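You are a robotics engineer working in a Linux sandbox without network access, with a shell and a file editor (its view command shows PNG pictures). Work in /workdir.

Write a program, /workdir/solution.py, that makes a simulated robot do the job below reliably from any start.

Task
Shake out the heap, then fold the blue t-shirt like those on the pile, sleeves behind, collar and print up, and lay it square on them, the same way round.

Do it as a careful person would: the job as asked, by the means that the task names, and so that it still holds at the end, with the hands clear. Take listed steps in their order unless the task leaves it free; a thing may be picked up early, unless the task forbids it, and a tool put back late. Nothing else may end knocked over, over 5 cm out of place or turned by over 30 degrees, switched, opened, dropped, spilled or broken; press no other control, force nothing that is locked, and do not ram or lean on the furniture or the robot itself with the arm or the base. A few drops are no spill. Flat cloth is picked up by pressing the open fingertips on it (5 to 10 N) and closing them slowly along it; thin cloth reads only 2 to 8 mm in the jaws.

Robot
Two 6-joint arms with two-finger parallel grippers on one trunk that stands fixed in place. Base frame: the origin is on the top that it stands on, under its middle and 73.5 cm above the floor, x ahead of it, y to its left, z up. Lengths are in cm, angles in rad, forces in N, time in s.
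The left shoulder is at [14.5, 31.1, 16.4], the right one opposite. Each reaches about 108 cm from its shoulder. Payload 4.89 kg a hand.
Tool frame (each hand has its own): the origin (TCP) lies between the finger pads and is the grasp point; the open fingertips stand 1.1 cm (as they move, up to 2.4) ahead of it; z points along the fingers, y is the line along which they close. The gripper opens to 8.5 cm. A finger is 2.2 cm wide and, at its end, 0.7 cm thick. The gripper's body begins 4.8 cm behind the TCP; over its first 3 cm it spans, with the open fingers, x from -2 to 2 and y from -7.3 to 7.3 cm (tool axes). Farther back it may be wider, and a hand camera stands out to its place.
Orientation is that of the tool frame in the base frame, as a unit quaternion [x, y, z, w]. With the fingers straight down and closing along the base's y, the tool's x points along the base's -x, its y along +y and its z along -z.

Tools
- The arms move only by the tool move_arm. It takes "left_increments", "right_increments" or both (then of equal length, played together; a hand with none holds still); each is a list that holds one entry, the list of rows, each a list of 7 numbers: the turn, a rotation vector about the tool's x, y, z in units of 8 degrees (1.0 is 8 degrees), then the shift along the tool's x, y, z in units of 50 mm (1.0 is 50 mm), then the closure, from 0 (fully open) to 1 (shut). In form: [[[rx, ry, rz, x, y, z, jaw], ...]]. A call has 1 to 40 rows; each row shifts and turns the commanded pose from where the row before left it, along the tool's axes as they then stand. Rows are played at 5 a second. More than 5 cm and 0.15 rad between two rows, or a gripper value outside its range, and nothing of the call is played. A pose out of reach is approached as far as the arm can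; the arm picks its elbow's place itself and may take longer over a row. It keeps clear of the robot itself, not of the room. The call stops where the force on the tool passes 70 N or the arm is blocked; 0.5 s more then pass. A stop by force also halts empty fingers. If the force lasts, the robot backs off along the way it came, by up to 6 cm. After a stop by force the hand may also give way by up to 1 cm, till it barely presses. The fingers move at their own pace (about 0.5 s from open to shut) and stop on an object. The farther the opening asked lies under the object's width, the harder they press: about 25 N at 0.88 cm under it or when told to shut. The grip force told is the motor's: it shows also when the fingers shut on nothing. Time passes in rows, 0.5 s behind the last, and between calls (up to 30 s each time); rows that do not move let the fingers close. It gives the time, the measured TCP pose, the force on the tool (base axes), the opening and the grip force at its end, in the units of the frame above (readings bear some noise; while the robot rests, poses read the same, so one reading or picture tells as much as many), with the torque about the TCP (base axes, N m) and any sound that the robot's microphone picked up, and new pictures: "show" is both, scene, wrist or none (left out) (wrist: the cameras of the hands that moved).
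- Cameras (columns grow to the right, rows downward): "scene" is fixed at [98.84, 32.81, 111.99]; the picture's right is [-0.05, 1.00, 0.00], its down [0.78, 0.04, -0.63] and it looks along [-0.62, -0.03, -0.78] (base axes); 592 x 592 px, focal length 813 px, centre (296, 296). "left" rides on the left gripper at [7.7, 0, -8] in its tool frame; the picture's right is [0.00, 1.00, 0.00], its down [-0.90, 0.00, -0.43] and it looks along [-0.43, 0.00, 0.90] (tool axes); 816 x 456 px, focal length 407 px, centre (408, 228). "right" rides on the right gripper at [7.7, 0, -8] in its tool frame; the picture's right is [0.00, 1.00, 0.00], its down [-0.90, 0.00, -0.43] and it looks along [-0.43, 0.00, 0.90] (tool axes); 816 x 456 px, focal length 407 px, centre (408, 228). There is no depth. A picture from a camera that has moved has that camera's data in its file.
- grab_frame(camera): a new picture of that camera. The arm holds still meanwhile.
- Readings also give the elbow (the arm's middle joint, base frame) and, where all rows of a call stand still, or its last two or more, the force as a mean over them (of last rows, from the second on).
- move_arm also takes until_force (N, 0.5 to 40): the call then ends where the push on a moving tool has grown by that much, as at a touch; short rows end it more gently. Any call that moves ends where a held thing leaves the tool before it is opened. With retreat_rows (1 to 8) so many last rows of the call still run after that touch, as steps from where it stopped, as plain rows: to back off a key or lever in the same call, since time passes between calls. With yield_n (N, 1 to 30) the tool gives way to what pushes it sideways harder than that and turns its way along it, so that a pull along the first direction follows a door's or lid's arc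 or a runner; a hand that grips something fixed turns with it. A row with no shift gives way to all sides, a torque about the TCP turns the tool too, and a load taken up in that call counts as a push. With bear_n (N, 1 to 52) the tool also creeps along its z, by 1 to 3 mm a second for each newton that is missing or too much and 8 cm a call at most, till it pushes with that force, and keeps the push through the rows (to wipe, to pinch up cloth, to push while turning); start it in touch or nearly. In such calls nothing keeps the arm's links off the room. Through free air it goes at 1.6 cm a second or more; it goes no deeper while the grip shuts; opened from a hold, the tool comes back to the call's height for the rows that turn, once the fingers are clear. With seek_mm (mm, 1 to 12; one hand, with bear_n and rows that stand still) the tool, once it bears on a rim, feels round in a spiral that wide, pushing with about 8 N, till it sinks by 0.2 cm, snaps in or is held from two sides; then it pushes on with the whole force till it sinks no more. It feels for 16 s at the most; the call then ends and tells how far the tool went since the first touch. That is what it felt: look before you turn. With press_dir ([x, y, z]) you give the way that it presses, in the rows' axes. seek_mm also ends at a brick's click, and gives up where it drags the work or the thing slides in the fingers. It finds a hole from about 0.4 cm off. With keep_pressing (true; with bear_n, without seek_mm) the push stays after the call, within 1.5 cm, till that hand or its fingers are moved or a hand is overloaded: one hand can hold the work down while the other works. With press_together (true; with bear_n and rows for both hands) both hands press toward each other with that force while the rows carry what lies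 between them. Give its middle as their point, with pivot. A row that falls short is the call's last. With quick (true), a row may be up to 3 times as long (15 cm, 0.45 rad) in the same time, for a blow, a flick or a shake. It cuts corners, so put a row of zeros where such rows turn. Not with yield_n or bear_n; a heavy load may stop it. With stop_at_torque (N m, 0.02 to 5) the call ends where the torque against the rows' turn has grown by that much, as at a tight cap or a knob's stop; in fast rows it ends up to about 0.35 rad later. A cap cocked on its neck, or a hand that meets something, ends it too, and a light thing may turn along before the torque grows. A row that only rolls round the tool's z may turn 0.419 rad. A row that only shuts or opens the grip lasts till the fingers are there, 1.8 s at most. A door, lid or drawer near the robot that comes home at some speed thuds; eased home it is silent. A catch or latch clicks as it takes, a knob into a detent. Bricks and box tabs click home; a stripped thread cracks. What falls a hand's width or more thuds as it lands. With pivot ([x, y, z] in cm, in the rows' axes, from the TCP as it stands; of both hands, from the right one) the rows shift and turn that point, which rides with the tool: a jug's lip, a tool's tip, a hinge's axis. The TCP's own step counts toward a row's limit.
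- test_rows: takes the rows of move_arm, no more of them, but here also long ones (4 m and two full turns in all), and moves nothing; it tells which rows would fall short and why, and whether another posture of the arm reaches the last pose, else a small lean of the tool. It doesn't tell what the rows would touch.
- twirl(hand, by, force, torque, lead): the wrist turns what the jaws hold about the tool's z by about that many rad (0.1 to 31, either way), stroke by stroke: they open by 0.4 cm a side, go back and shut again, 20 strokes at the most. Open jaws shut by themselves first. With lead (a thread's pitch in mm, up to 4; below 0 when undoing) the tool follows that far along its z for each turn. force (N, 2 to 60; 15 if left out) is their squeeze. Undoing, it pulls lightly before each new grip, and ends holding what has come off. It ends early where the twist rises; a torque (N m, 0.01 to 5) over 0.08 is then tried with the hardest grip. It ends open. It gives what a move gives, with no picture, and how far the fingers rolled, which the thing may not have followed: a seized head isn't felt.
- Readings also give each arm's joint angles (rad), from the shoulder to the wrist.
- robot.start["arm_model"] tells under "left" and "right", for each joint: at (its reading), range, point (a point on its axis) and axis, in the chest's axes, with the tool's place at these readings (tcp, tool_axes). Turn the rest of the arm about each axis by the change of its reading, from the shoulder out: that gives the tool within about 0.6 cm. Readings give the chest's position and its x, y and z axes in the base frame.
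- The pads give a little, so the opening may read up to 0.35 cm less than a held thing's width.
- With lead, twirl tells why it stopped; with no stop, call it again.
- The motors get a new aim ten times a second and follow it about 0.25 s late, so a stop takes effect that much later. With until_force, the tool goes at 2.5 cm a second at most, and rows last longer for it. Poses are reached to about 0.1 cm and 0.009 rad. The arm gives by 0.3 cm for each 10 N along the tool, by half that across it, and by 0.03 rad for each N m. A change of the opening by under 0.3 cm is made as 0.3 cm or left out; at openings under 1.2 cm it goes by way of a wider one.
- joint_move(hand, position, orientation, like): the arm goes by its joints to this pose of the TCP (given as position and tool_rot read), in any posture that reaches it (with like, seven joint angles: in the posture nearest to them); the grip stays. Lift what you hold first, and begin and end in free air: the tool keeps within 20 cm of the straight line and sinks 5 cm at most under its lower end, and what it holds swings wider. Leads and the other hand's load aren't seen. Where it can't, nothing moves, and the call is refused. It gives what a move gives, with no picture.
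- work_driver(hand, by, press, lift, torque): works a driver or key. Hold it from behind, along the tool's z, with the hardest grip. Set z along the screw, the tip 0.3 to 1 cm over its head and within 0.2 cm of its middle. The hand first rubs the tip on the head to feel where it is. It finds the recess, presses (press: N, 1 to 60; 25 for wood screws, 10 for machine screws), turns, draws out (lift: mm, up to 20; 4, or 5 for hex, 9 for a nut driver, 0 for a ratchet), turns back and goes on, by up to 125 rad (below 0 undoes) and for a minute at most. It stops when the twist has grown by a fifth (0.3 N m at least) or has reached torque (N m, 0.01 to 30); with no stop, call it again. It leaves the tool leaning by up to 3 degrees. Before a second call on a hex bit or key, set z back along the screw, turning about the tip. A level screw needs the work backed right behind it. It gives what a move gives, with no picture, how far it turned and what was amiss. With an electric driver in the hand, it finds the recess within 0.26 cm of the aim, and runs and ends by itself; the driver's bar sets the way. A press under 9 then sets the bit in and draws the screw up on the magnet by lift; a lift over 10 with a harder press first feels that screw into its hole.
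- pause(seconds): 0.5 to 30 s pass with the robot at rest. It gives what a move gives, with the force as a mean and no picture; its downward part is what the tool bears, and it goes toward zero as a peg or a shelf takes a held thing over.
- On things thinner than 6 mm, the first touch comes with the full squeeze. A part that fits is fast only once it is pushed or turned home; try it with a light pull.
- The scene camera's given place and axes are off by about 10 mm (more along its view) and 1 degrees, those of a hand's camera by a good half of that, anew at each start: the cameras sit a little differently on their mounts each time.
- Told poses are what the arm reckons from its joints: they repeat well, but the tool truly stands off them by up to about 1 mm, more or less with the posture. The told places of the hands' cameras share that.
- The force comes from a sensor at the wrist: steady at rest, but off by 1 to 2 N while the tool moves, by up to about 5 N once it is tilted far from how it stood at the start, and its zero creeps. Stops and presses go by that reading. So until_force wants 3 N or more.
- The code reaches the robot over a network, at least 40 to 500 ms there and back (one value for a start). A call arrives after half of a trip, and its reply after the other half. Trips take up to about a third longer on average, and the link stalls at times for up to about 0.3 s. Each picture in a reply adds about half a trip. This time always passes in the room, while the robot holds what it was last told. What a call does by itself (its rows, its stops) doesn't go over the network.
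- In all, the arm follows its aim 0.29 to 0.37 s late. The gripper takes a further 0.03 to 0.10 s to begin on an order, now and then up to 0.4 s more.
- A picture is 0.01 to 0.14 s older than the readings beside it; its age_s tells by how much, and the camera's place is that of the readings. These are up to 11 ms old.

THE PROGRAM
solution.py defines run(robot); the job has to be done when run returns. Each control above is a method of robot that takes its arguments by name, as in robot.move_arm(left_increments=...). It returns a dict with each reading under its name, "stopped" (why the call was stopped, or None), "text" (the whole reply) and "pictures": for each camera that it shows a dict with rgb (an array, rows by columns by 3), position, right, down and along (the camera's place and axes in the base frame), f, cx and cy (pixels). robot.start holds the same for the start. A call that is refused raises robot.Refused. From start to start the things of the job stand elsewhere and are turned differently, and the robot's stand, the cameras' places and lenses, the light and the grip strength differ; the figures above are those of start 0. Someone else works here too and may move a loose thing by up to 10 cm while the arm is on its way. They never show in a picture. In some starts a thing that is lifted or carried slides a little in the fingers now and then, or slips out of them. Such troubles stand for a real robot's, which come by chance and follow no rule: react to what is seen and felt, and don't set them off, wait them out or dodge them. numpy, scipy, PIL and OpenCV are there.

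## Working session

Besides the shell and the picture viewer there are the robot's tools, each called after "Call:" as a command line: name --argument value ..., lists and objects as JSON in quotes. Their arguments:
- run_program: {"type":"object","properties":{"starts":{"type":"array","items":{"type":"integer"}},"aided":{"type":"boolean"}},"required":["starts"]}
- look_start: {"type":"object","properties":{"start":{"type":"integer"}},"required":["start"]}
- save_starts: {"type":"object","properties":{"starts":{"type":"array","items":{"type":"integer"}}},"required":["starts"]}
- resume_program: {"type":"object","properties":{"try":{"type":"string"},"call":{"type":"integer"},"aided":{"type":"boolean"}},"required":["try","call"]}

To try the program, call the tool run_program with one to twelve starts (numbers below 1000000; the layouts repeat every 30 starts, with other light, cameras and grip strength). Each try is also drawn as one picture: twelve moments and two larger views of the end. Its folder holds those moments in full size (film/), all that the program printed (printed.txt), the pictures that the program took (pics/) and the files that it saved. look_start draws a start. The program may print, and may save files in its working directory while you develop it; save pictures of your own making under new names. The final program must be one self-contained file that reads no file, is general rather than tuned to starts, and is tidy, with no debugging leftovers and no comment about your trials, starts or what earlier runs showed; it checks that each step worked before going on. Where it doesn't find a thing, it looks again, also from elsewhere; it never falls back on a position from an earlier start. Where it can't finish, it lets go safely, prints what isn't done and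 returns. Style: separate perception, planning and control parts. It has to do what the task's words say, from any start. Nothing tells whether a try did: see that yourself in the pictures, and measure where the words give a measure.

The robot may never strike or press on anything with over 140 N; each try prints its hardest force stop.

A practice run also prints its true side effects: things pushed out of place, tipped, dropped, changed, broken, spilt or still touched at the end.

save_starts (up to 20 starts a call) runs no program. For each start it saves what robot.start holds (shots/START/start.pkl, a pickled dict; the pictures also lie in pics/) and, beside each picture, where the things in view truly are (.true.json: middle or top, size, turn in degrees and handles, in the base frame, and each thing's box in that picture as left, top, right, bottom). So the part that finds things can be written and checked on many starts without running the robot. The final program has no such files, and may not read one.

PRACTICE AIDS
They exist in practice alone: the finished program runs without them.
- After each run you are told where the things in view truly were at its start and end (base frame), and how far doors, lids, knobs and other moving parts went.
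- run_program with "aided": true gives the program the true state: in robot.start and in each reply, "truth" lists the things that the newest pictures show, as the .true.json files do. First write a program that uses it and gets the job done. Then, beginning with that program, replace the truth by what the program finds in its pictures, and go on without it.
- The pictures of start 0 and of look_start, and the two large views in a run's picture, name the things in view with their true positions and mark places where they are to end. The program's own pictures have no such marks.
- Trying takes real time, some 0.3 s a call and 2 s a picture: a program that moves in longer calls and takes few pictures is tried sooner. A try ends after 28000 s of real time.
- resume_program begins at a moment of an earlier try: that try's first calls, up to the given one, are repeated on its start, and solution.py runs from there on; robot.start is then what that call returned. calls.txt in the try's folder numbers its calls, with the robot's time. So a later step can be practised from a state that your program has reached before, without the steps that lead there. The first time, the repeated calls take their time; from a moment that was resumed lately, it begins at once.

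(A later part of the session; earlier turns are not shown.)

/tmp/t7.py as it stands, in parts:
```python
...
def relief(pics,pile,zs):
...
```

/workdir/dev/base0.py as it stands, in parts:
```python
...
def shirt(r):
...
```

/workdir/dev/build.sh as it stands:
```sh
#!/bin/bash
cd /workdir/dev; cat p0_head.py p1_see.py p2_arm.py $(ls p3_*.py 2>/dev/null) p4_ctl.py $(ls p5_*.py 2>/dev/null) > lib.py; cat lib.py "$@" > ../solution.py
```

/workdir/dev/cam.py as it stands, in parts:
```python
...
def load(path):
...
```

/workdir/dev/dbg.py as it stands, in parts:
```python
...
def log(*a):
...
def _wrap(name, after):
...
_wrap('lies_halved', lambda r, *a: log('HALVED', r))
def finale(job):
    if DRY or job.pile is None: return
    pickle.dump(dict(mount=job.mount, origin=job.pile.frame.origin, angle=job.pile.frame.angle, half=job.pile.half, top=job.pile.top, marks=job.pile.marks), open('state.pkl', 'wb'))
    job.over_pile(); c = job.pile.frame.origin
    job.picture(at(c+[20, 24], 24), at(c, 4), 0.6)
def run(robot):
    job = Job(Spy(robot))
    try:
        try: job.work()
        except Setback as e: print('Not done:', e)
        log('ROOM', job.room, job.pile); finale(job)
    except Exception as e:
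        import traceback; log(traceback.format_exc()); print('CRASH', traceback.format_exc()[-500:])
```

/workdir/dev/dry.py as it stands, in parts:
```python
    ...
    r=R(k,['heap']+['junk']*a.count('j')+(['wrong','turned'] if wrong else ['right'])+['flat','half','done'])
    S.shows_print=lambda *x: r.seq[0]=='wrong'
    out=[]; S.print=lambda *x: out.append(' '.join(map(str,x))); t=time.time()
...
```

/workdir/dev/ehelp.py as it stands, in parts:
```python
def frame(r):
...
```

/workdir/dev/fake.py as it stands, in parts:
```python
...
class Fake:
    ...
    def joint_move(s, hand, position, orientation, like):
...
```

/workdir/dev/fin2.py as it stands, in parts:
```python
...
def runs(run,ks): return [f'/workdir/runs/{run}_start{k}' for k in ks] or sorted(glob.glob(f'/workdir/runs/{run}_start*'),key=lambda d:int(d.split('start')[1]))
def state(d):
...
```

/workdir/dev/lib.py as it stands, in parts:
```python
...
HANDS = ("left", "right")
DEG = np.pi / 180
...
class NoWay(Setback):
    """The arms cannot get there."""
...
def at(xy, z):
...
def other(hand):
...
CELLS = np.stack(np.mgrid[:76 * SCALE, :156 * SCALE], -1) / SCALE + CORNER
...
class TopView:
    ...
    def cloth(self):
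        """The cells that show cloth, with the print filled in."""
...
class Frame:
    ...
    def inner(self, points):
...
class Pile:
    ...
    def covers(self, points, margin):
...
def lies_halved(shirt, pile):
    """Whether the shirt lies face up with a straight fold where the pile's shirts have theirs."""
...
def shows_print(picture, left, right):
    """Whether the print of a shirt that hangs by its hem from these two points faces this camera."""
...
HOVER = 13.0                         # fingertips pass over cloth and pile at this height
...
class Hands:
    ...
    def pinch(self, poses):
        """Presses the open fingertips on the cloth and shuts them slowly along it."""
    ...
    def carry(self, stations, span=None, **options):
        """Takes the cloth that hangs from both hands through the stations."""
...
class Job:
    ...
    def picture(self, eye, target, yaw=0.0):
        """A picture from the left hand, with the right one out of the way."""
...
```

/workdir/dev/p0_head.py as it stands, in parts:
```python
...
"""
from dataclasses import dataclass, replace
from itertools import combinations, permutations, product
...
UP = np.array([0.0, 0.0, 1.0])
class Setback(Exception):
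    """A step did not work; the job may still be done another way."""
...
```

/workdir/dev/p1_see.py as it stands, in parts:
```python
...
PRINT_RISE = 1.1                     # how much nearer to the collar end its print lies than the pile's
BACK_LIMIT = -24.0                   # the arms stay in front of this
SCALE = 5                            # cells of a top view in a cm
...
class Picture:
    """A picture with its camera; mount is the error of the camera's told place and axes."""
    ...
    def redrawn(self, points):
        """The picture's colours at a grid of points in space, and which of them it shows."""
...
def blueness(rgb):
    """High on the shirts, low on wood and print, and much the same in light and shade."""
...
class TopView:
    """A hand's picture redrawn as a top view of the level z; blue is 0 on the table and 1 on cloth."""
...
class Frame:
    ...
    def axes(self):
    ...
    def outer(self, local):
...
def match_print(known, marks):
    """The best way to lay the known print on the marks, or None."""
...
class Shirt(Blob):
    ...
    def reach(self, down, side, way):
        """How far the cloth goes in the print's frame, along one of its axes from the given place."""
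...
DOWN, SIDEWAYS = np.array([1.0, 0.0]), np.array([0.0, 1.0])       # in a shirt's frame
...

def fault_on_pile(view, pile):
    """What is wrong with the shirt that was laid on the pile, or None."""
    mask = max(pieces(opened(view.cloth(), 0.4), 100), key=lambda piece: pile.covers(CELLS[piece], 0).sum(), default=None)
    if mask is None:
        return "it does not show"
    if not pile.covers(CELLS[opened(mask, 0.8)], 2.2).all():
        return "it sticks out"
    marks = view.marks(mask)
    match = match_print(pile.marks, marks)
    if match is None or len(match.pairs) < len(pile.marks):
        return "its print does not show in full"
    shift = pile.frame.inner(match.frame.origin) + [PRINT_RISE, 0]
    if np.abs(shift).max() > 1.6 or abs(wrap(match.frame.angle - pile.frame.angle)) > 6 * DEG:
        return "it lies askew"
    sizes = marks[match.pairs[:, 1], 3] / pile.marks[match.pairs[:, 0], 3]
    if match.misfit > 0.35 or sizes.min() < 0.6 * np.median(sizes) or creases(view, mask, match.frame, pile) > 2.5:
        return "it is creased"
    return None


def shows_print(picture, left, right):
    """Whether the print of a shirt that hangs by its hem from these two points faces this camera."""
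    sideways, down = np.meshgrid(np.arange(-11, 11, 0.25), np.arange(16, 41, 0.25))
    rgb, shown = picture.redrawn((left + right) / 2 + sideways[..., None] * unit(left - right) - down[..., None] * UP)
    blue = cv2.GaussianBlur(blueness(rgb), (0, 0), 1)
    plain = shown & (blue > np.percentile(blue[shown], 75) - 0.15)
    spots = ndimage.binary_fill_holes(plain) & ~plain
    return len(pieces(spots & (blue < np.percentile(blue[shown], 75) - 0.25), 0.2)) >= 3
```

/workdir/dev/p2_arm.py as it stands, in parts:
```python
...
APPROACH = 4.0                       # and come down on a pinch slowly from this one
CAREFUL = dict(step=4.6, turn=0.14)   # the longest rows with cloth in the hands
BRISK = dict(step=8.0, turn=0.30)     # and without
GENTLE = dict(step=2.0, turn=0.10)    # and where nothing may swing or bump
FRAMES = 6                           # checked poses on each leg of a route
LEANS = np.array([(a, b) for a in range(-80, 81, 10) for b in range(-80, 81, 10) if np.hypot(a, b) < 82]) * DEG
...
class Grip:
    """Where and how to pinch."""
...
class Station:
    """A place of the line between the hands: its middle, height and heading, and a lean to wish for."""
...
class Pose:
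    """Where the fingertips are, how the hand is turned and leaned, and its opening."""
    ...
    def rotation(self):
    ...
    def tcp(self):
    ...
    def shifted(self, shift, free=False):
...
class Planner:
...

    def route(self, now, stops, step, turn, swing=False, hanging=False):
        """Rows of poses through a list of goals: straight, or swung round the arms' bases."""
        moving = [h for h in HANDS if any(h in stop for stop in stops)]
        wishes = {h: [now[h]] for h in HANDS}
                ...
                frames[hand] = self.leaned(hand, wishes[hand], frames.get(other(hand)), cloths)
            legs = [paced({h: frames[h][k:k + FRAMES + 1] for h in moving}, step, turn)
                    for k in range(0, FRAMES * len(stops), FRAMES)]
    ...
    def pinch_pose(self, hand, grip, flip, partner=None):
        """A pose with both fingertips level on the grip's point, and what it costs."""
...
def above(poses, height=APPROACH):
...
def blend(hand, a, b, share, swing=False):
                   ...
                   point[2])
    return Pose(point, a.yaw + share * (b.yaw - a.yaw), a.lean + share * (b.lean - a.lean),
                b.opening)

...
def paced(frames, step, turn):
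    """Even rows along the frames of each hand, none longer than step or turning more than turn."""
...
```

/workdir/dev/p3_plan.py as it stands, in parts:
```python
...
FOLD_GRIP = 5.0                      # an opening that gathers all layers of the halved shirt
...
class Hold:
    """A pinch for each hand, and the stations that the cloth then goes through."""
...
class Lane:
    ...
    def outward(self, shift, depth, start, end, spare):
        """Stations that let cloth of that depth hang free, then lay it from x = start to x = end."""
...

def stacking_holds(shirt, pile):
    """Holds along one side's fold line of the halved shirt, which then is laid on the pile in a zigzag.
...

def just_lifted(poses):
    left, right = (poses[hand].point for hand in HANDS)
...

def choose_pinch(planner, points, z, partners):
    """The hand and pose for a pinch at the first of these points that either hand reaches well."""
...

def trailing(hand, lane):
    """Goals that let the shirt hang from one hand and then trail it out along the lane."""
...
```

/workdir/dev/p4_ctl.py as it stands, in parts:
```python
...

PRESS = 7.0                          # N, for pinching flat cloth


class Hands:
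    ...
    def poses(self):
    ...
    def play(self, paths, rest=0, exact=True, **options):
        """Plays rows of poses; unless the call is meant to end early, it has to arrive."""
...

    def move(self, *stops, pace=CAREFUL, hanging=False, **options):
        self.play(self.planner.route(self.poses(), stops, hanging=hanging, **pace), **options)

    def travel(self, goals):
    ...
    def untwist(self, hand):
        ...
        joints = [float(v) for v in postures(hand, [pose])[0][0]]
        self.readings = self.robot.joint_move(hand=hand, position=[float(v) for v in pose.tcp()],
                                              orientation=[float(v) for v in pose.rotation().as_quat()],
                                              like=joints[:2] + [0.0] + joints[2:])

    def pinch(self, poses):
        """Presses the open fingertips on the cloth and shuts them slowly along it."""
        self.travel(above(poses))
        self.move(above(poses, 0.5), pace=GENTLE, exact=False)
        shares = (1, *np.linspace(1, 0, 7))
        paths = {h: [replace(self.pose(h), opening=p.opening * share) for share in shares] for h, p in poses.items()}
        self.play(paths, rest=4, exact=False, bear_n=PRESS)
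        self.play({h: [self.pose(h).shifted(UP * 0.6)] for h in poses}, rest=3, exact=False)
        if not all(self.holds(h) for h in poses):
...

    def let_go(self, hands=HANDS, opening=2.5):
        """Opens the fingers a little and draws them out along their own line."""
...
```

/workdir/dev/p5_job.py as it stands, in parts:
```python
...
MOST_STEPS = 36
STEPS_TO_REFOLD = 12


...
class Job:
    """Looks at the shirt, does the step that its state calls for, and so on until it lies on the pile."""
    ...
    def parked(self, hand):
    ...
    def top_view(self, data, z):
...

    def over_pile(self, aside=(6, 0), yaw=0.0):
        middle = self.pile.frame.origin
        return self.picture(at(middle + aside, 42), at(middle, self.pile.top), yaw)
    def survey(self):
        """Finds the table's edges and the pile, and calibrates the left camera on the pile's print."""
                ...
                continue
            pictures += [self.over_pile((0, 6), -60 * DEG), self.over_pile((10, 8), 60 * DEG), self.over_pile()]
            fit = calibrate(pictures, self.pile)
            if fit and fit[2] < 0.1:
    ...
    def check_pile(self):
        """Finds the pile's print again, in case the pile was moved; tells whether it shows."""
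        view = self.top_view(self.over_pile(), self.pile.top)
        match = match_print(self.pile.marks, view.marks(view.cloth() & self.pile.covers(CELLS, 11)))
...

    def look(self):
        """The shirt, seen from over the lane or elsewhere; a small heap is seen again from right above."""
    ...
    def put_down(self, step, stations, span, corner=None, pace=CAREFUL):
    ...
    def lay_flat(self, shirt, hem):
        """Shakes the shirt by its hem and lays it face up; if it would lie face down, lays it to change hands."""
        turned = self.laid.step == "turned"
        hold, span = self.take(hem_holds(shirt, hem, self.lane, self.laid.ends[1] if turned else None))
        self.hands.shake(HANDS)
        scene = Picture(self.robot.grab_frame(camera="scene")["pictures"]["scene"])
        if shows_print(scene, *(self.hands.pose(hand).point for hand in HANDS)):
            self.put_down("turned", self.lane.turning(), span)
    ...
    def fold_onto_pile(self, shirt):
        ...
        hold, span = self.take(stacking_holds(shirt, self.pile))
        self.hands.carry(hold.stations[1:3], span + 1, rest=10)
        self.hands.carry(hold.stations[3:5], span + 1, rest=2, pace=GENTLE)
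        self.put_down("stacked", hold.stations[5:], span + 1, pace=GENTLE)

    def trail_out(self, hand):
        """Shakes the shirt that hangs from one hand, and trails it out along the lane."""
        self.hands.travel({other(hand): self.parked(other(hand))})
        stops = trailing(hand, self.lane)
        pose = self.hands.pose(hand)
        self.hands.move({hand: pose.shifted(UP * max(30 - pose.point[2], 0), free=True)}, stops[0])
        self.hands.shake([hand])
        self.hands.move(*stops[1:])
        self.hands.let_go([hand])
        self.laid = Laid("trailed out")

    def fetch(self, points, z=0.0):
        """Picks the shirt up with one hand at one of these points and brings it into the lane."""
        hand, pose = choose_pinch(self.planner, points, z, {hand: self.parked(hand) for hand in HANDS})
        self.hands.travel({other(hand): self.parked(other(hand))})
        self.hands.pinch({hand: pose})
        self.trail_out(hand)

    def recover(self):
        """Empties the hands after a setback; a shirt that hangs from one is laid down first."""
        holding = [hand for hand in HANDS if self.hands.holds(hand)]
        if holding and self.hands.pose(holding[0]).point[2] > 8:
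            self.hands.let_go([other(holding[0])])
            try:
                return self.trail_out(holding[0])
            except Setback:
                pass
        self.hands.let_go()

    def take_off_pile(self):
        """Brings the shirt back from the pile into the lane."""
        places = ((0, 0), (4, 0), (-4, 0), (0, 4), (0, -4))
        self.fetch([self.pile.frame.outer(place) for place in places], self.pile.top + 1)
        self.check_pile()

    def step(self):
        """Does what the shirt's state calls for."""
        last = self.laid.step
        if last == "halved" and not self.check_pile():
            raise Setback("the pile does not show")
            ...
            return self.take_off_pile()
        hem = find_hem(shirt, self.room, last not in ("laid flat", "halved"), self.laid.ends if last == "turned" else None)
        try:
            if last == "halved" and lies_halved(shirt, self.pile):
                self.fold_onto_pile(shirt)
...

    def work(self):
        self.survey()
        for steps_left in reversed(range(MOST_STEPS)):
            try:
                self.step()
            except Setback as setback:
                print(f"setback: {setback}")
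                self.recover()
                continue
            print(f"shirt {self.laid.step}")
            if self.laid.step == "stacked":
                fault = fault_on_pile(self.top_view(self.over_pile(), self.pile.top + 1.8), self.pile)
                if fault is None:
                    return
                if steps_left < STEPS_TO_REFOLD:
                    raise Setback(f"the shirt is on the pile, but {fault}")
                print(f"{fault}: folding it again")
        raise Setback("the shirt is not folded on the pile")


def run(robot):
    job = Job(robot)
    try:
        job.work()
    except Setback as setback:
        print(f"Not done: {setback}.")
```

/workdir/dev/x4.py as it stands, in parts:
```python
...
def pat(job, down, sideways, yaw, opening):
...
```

```bash
cd /workdir; cp -r dev /tmp/dev_before_relief; python3 - <<'E'
def edit(p, pairs):
    s=open(p).read()
    for a,b in pairs:
        assert s.count(a)==1,(p,a,s.count(a)); s=s.replace(a,b)
    open(p,'w').write(s)

edit('dev/p4_ctl.py',[
('''        shares = (1, *np.linspace(1, 0, 7))
        paths = {h: [replace(self.pose(h), opening=p.opening * share) for share in shares] for h, p in poses.items()}
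        self.play(paths, rest=4, exact=False, bear_n=PRESS)
''','''        paths = {h: [replace(self.pose(h), opening=p.opening * share) for share in (1, 1, 0.6, 0.3, 0)]
                 for h, p in poses.items()}
        self.play(paths, rest=5, exact=False, bear_n=PRESS)
'''),
('''PRESS = 7.0                          # N, for pinching flat cloth
''','''PRESS = 7.0                          # N, for pinching flat cloth
PAT = 4.0                            # N, for smoothing it down
'''),
('''    def move(self, *stops, pace=CAREFUL, hanging=False, **options):
        self.play(self.planner.route(self.poses(), stops, hanging=hanging, **pace), **options)
''','''    def move(self, *stops, pace=CAREFUL, hanging=False, drape=None, **options):
        self.play(self.planner.route(self.poses(), stops, hanging=hanging, drape=drape, **pace), **options)
'''),
('''        self.readings = self.robot.joint_move(hand=hand, position=[float(v) for v in pose.tcp()],
                                              orientation=[float(v) for v in pose.rotation().as_quat()],
                                              like=joints[:2] + [0.0] + joints[2:])
''','''        try:
            self.readings = self.robot.joint_move(hand=hand, position=[float(v) for v in pose.tcp()],
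                                                  orientation=[float(v) for v in pose.rotation().as_quat()],
                                                  like=joints[:2] + [0.0] + joints[2:])
        except self.robot.Refused as refusal:
            raise NoWay(str(refusal))
'''),
('''    def let_go(self,''','''    def pat(self, hand, pose):
        """Brings the open fingertips down toward the pose until they press lightly, and lifts them again."""
        over = above({hand: pose}, 6.0)
        self.travel(over)
        self.move({hand: pose}, pace=CREEPING, exact=False, until_force=PAT)
        self.move(over)

    def let_go(self,'''),
])

edit('dev/p2_arm.py',[
('''CAREFUL = dict(step=4.6, turn=0.14)   # the longest rows with cloth in the hands
BRISK = dict(step=8.0, turn=0.30)     # and without
GENTLE = dict(step=2.0, turn=0.10)    # and where nothing may swing or bump
''','''BRISK = dict(step=8.0, turn=0.30)    # the longest rows for empty hands,
CAREFUL = dict(step=4.6, turn=0.14)  # for hands that carry cloth,
GENTLE = dict(step=2.0, turn=0.10)   # where nothing may swing or bump,
CREEPING = dict(step=0.5, turn=0.10)  # and where a touch ends the move
DRAPE = 3.0                          # how far cloth hangs out beyond fingers that lean, for each rad
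'''),
('''    def route(self, now, stops, step, turn, swing=False, hanging=False):
        """Rows of poses through a list of goals: straight, or swung round the arms' bases."""
''','''    def route(self, now, stops, step, turn, swing=False, hanging=False, drape=None):
        """Rows of poses through a list of goals: straight, or swung round the arms' bases.

        With drape, a flat direction, a hand that has to lean that way stays back so that its cloth hangs in place.
        """
'''),
('''            legs = [paced(''','''            if drape is not None:
                frames = {h: [pose.shifted(at(DRAPE * ((wish.lean - pose.lean) @ drape) * drape, 0))
                              for pose, wish in zip(frames[h], wishes[h])] for h in HANDS}
            legs = [paced('''),
('''    return Pose(point, a.yaw + share * (b.yaw - a.yaw), a.lean + share * (b.lean - a.lean),
                b.opening)''','''    return Pose(point, a.yaw + share * (b.yaw - a.yaw), a.lean + share * (b.lean - a.lean), b.opening)'''),
])

s=open('dev/p3_plan.py').read()
old=s[s.index('def stacking_holds'):s.index('def just_lifted')]
new='''def zigzag(pile, side, middle, turn):
    """The stations that lay the halved shirt, held along one side's fold line, on the pile.

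    The far side touches down first, with its stiff lower end led a little ahead, and the chest is laid back
    over it. The near side is drawn under at the end, by fingers that lean so as to lay their pinch flat.
    """
    half, top = pile.half[1], pile.top + 0.8
    turning_z = top + 2 * half + 2.5 - FOLD_GRIP / 2
    inward = -side * pile.frame.axes[1]
    places = ((6.6, top + 37, 0, 0), (6.6, turning_z + 16, -6, 0), (0.6 - half, turning_z, -6, 0),
              (half - 1.6, top + 1, 1.5, 40))
    return [Station(pile.frame.outer([middle, side * sideways]), z, pile.frame.angle + turn + side * skew * DEG,
                    tuple(lean * DEG * inward)) for sideways, z, skew, lean in places]


def stacking_holds(shirt, pile):
    """Holds along either side's fold line of the halved shirt, for laying it on the pile."""
    holds = []
    for side in (1, -1):
        line = side * (pile.half[1] + 0.4)
        collar_end = max(-pile.half[0], shirt.reach(0, line, -DOWN)) + 2.0
        fold_end = shirt.reach(0, line, DOWN) - 1.8
        overhang = shirt.reach(0, 0, DOWN) - pile.half[0]
        middle = (collar_end + fold_end) / 2 - overhang / 2 - 1.0
        ends = [shirt.frame.outer([down, line]) for down in (collar_end, fold_end)]
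        lifted = shirt.frame.outer([middle, line - side * 8])
        for left, right, turn in ((*ends, np.pi), (*ends[::-1], 0.0)):
            stations = [Station(lifted, z, shirt.frame.angle + turn) for z in (26, pile.top + 38)]
            holds.append(Hold(left, right, stations + zigzag(pile, side, middle, turn), FOLD_GRIP,
                              cost=0 if side == 1 else 4))
    return holds


def patting_grips(pile, bump):
    """Where the open fingertips press a bump down: from the shirt's middle outward."""
    down, sideways = np.clip(bump, [5.5, 1.5] - pile.half, pile.half - [5.5, 1.5])
    return [Grip(at(pile.frame.outer([down, sideways - np.sign(sideways) * inside]), pile.top),
                 pile.frame.angle + np.pi / 2, 30 * DEG, 6.5) for inside in (2, 0)]


'''
s=s.replace(old,new)
old=s[s.index('def choose_pinch'):s.index('def trailing')]
new='''def choose_pinch(planner, grips, partners):
    """The hand and pose for the first of these grips that either hand reaches well."""
    ways = []
    for (rank, grip), hand, flip in product(enumerate(grips), HANDS, (0, np.pi)):
        try:
            pose, cost = planner.pinch_pose(hand, grip, flip, partners[other(hand)])
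        except NoWay:
            continue
        ways.append((cost + 0.5 * rank, hand, pose))
    if not ways:
        raise NoWay("neither hand reaches the shirt")
    return min(ways, key=lambda way: way[0])[1:]


'''
s=s.replace(old,new); open('dev/p3_plan.py','w').write(s)

edit('dev/p1_see.py',[
('''def fault_on_pile(view, pile):
    """What is wrong with the shirt that was laid on the pile, or None."""
''','''def weave(picture, points):
    """The fine pattern of the cloth as the picture shows it at a grid of points, evened out in strength."""
    light = np.log(picture.redrawn(points)[0].sum(-1) + 20)
    pattern = cv2.GaussianBlur(light, (0, 0), 0.8) - cv2.GaussianBlur(light, (0, 0), 4)
    return pattern / np.sqrt(cv2.GaussianBlur(pattern ** 2, (0, 0), 4) + 1e-5)


class Relief:
    """How high the shirt stands over the pile: at each place, the level on which its pictures agree best."""

    def __init__(self, pictures, pile):
        places = np.stack(np.meshgrid(*(np.arange(-half, half, 0.1) for half in pile.half), indexing="ij"), -1)
        points, levels, agreement = pile.frame.outer(places), np.arange(-1.5, 7, 0.25), []
        for level in levels:
            grid = np.dstack([points, np.full(points.shape[:2], pile.top + level)])
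            weaves = [weave(picture, grid) for picture in pictures]
            agreement.append(cv2.GaussianBlur(sum(a * b for a, b in combinations(weaves, 2)), (0, 0), 5))
        heights = ndimage.median_filter(levels[np.argmax(agreement, 0)][::2, ::2], 9)
        inside = (np.abs(places[::2, ::2]) < pile.half - 2.1).all(-1)
        self.places, self.heights = places[::2, ::2][inside], heights[inside]

    def bumps(self):
        """The tops of the parts that stand up, the highest first."""
        left, bumps = self.heights > SMOOTH_HEIGHT, []
        while left.sum() > SCALE ** 2 and len(bumps) < 3:
            bumps.append(self.places[left][np.argmax(self.heights[left])])
            left &= (np.abs(self.places - bumps[-1]) > [8, 5]).any(-1)
        return bumps


def fault_on_pile(view, relief, pile):
    """What is wrong with the shirt that was laid on the pile, or None."""
'''),
('''    marks = view.marks(mask)
    match = match_print(pile.marks, marks)
    if match is None or len(match.pairs) < len(pile.marks):''','''    if (relief.heights < 0.8).sum() > 3 * SCALE ** 2:
        return "it leaves part of the pile bare"
    if (relief.heights > SMOOTH_HEIGHT + 1).sum() > SCALE ** 2:
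        return "it bulges"
    marks = view.marks(mask)
    match = match_print(pile.marks, marks)
    if match is None or len(match.pairs) < len(pile.marks):'''),
('''BACK_LIMIT =''','''SMOOTH_HEIGHT = 3.3                  # how high it stands on the pile at most, when folded and smooth
BACK_LIMIT ='''),
('''    blue = cv2.GaussianBlur(blueness(rgb), (0, 0), 1)
    plain = shown''','''    if not shown.any():
        return False
    blue = cv2.GaussianBlur(blueness(rgb), (0, 0), 1)
    plain = shown'''),
])
E
bash dev/build.sh; cat > /tmp/t10.py <<'E'
import sys,time; sys.path.insert(0,'/workdir/dev')
from looks import *
from fin2 import runs
for d in runs(sys.argv[1],[]):
    mount,pile=state(d); out=d[-2:]+f' top {pile.top:.1f}'
    for t in sys.argv[2].split(','):
        P=[Picture(x,mount) for x in pickle.load(open(f'{d}/x_{t}.pkl','rb'))[:3]]; t0=time.time(); r=Relief(P,pile)
        out+=f" | {np.percentile(r.heights,[0,1,50,99,100])} {np.round(r.bumps(),1).tolist()} {fault_on_pile(TopView(P[2],pile.top+1.8),r,pile)}"
    print(out,round(time.time()-t0,1))
E
python3 /tmp/t10.py 022 s0,s2
```

```text
33 top 4.3 | [1.75 1.75 2.5  3.25 3.25] [] None | [1.75 2.   2.5  3.25 3.25] [] None 1.0
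36 top 4.2 | [2.25 2.25 2.75 4.   4.25] [[5.1, -7.0], [-8.7, -7.0]] it sticks out | [2.   2.25 2.75 3.5  3.5 ] [[-4.9, -4.8], [3.3, -7.0]] it sticks out 1.0
45 top 4.5 | [1.5  1.5  2.75 3.75 4.  ] [[-2.1, -6.9]] it lies askew | [1.5 1.5 2.5 3.  3. ] [] None 0.9
46 top 4.1 | [1.5  1.75 2.5  3.25 3.5 ] [] None | [1.75 1.75 2.5  3.   3.  ] [] None 0.9
47 top 4.5 | [1.75 2.   2.75 3.75 4.  ] [[7.0, -7.0]] None | [1.75 2.   2.5  3.25 3.25] [] None 0.9
48 top 4.4 | [2.   2.25 2.75 4.75 5.  ] [[6.9, -6.9], [-2.3, 1.7]] it bulges | [2.   2.   2.75 4.25 4.5 ] [[6.5, -6.9]] it bulges 1.0
49 top 4.7 | [1.5  1.75 2.5  4.5  4.5 ] [[1.4, -7.0]] it bulges | [1.5  1.5  2.5  3.   3.25] [] it lies askew 0.8
50 top 4.3 | [1.75 1.75 2.5  3.   3.  ] [] it sticks out | [1.5  1.75 2.25 3.   3.  ] [] it sticks out 0.8
51 top 4.2 | [1.25 1.5  2.5  3.   3.  ] [] it sticks out | [1.5  1.5  2.25 2.75 3.  ] [] it sticks out 0.9
52 top 4.3 | [1.5  1.75 2.75 3.25 3.25] [] None | [1.5  1.75 2.5  3.25 3.5 ] [] None 0.9
53 top 4.1 | [2.   2.   2.5  3.25 3.5 ] [] None | [2.   2.25 2.5  3.   3.  ] [] None 0.9
57 top 4.3 | [1.75 2.   2.5  3.   3.25] [] it sticks out | [1.75 1.75 2.5  3.   3.  ] [] it sticks out 1.2
```

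```bash
cd /workdir; cat > dev/edit.py <<'E'
def edit(p, pairs):
    s=open(p).read()
    for a,b in pairs:
        if isinstance(a,tuple): a=s[s.index(a[0]):s.index(a[1]) if a[1] else None]
        assert s.count(a)==1,(p,a,s.count(a)); s=s.replace(a,b)
    open(p,'w').write(s)
E
python3 - <<'E'
import sys; sys.path.insert(0,'dev')
from edit import edit
edit('dev/p0_head.py',[('from dataclasses','from contextlib import suppress\nfrom dataclasses')])
edit('dev/p5_job.py',[
('''STEPS_TO_REFOLD = 12
''','''MOST_SETBACKS = 10
STEPS_TO_REFOLD = 12
PILE_VIEWS = (((0, 6), -60 * DEG), ((10, 8), 60 * DEG), ((6, 0), 0.0))       # the camera's offset and the hand's yaw
'''),
('''    def over_pile(self, aside=(6, 0), yaw=0.0):
''','''    def over_pile(self, aside, yaw):
'''),
('''            pictures += [self.over_pile((0, 6), -60 * DEG), self.over_pile((10, 8), 60 * DEG), self.over_pile()]
''','''            pictures += [self.over_pile(*place) for place in PILE_VIEWS]
'''),
(('        view = self.top_view(self.over_pile(), self.pile.top)','    def look(self)'),
'''        for place in PILE_VIEWS[::-1]:
            view = self.top_view(self.over_pile(*place), self.pile.top)
            match = match_print(self.pile.marks, view.marks(view.cloth() & self.pile.covers(CELLS, 11)))
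            if match is not None and len(match.pairs) >= 6 and match.misfit < 0.3:
                self.pile = replace(self.pile, frame=match.frame)
                return True
        return False

'''),
('''        turned = self.laid.step == "turned"
''','''        turned, face_down = self.laid.step == "turned", self.laid.step == "laid flat" and not len(shirt.marks)
'''),
('''        if shows_print(scene''','''        if face_down or shows_print(scene'''),
(('        self.hands.carry(hold.stations[1:3], span + 1','    def trail_out'),
'''        self.hands.carry(hold.stations[1:3], span + 1, rest=10)
        self.hands.carry(hold.stations[3:5], span + 1, rest=2, pace=GENTLE, drape=self.pile.frame.axes[1])
        self.put_down("stacked", hold.stations[5:], span + 1, pace=GENTLE)

    def one_hand(self, grips):
        """The hand and pose for one of these grips; the other hand gets out of the way."""
        hand, pose = choose_pinch(self.planner, grips, {hand: self.parked(hand) for hand in HANDS})
        self.hands.travel({other(hand): self.parked(other(hand))})
        return hand, pose

    def inspect(self):
        """Where the shirt on the pile stands up, and what is wrong with it."""
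        pictures = [Picture(self.over_pile(*place), self.mount) for place in PILE_VIEWS]
        relief = Relief(pictures, self.pile)
        return relief.bumps(), fault_on_pile(TopView(pictures[-1], self.pile.top + 1.8), relief, self.pile)

    def smooth_down(self):
        """Pats the shirt on the pile where it stands up; tells what is then wrong with it, or None."""
        bumps, fault = self.inspect()
        for bump in bumps:
            for grip in patting_grips(self.pile, bump):
                with suppress(Setback):
                    self.hands.pat(*self.one_hand([grip]))
        return self.inspect()[1] if bumps else fault

'''),
(('        hand, pose = choose_pinch(self.planner, points, z,','        self.hands.pinch({hand: pose})'),
'''        hand, pose = self.one_hand([Grip(at(point, z), 0.0, 90 * DEG) for point in points])
'''),
(('    def recover(self)','    def take_off_pile'),
'''    def recover(self):
        """Empties the hands after a setback; a shirt that hangs from one is laid down first."""
        hand = next((hand for hand in HANDS if self.hands.holds(hand) and self.hands.pose(hand).point[2] > 9), None)
        if hand:
            self.hands.let_go([other(hand)])
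            with suppress(Setback):
                return self.trail_out(hand)
            with suppress(Setback):
                pose = self.hands.pose(hand)
                self.hands.move({hand: pose.shifted(UP * (HOVER - pose.point[2]), free=True)})
        self.hands.let_go()

'''),
('''self.pile.top + 1)
        self.check_pile()
''','''self.pile.top + 1)
'''),
(('        if last == "halved" and not self.check_pile()','        hem = find_hem'),
'''        if last == "stacked":
            return self.take_off_pile()
        pile_shows, shirt = self.check_pile(), self.look()
        if shirt is None and pile_shows:
            raise Setback("the shirt was not found")
        if shirt is None:
            return self.take_off_pile()
'''),
('''if last == "halved" and lies_halved(''','''if last == "halved" and pile_shows and lies_halved('''),
(('    def work(self)','def run(robot)'),
'''    def work(self):
        self.survey()
        setbacks = 0
        for steps_left in reversed(range(MOST_STEPS)):
            try:
                self.step()
            except Setback as setback:
                self.recover()
                setbacks += 1
                if setbacks == MOST_SETBACKS:
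                    raise
                print(f"setback: {setback}")
                continue
            print(f"shirt {self.laid.step}")
            if self.laid.step == "stacked":
                fault = self.smooth_down()
                if fault is None:
                    return
                if steps_left < STEPS_TO_REFOLD:
                    raise Setback(f"the shirt is on the pile, but {fault}")
                print(f"{fault}: folding it again")
        raise Setback("the shirt is not folded on the pile")


'''),
])
edit('dev/dbg.py',[
("job.over_pile(); c =","job.over_pile(*PILE_VIEWS[-1]); c ="),
("def finale(job):","""_inspect = Job.inspect; NI = []
def inspect(job):
    P = []; op = job.over_pile
    job.over_pile = lambda *a: (P.append(op(*a)), P[-1])[1]
    try: r = _inspect(job)
    finally: del job.over_pile
    c = job.pile.frame.origin; P.append(job.picture(at(c+[20, 24], 24), at(c, 4), 0.6))
    if not DRY:
        pickle.dump(P, open(f'x_s{len(NI)}.pkl', 'wb'))
        pickle.dump(dict(mount=job.mount, origin=job.pile.frame.origin, angle=job.pile.frame.angle, half=job.pile.half, top=job.pile.top, marks=job.pile.marks), open('state.pkl', 'wb'))
    log('INSPECT', len(NI), np.round(r[0], 1).tolist(), r[1]); NI.append(r); return r
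Job.inspect = inspect
_wrap('match_print', lambda r, *a: r and log('MATCH', len(r.pairs), round(r.misfit, 2), r.frame.origin.round(1), round(r.frame.angle/DEG, 1)))
def finale(job):"""),
("log('ROOM', job.room, job.pile); finale(job)","log('ROOM', job.room)"),
])
E
cat > dev/x5.py <<'E'


_smooth = Job.smooth_down; NS = []
def smooth_down(job):
    r = _smooth(job); NS.append(r); print('check:', r)
    return r or ('forced' if len(NS) == 1 else None)
Job.smooth_down = smooth_down
MOST_STEPS = 19; STEPS_TO_REFOLD = 8
E
bash dev/build.sh dbg.py; sed -i "s/^    S.shows_print=/    S.fault_on_pile=lambda *x: None\n    S.shows_print=/" dev/dry.py; python3 dev/dry.py 3 19 20 27 6 15 16 17 13 2>&1 | tail -20; python3 - <<'E'
import sys; sys.path.insert(0,'/workdir/dev')
from looks import *
import time
# misfit of check_pile in the earlier runs
o=[]
for d in sorted(glob.glob('/workdir/runs/022_start*')):
    mount,pile=state(d); fs=sorted(glob.glob(d+'/pics/*_left.png')); r=[]
    for f in fs[3:6]:
        v=TopView(Picture(load(f),mount),pile.top); m=match_print(pile.marks,v.marks(v.cloth()&pile.covers(CELLS,11))); r.append(m and (len(m.pairs),round(m.misfit,2),*pile.frame.inner(m.frame.origin).round(1).tolist()))
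    print(d[-2:],r)
E
```

```text
3 159 13 shirt shaken out | shirt turned | shirt laid flat | shirt halved | shirt stacked
19 133 11 shirt shaken out | shirt laid flat | shirt halved | shirt stacked
20 186 13 shirt shaken out | shirt turned | shirt laid flat | shirt halved | shirt stacked
27 154 10 shirt shaken out | shirt laid flat | shirt halved | shirt stacked
6 157 10 shirt shaken out | shirt turned | shirt laid flat | shirt halved | shirt stacked
15 134 9 shirt shaken out | shirt laid flat | shirt halved | shirt stacked
16 133 9 shirt shaken out | shirt laid flat | shirt halved | shirt stacked
17 131 9 shirt shaken out | shirt laid flat | shirt halved | shirt stacked
13 133 9 shirt shaken out | shirt laid flat | shirt halved | shirt stacked
33 [(9, 0.03, -0.0, 0.0), (9, 0.03, -0.0, 0.0), (9, 0.0, 0.0, 0.0)]
36 [(9, 0.03, -0.0, -0.0), (9, 0.03, -0.0, -0.0), (9, 0.0, -0.0, -0.0)]
45 [(9, 0.02, -0.0, -0.0), (9, 0.03, -0.0, 0.0), (9, 0.0, -0.0, 0.0)]
46 [(9, 0.03, 0.0, -0.0), (9, 0.02, 0.0, -0.0), (9, 0.0, 0.0, 0.0)]
47 [(9, 0.02, -0.0, -0.0), (9, 0.01, -0.0, -0.0), (9, 0.0, -0.0, 0.0)]
48 [(9, 0.03, 0.0, 0.0), (9, 0.03, 0.0, 0.0), (9, 0.0, 0.0, 0.0)]
49 [(9, 0.02, -0.0, -0.0), (9, 0.02, -0.0, -0.0), (9, 0.0, -0.0, -0.0)]
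50 [(9, 0.03, -0.0, 0.1), (9, 0.04, -0.0, 0.1), (9, 0.0, -0.0, 0.1)]
51 [(9, 0.03, 0.0, 0.0), (9, 0.03, 0.0, 0.0), (9, 0.0, 0.0, 0.0)]
52 [(9, 0.03, -0.0, 0.0), (9, 0.03, -0.0, 0.0), (9, 0.0, -0.0, 0.0)]
53 [(9, 0.02, 0.0, -0.0), (9, 0.02, 0.0, -0.0), (9, 0.0, 0.0, -0.0)]
57 [(9, 0.02, 0.0, -0.0), (9, 0.03, 0.0, -0.0), (9, 0.0, -0.0, -0.0)]
```

```bash
cd /workdir; sed -i 's/match.misfit < 0.3:/match.misfit < 0.2:/' dev/p5_job.py; bash dev/build.sh dbg.py x5.py; python3 dev/dry.py 3 | tail -3
```

```text
  File "/workdir/dev/dry.py", line 34, in grab_frame
    st=s.seq[0]
  
```

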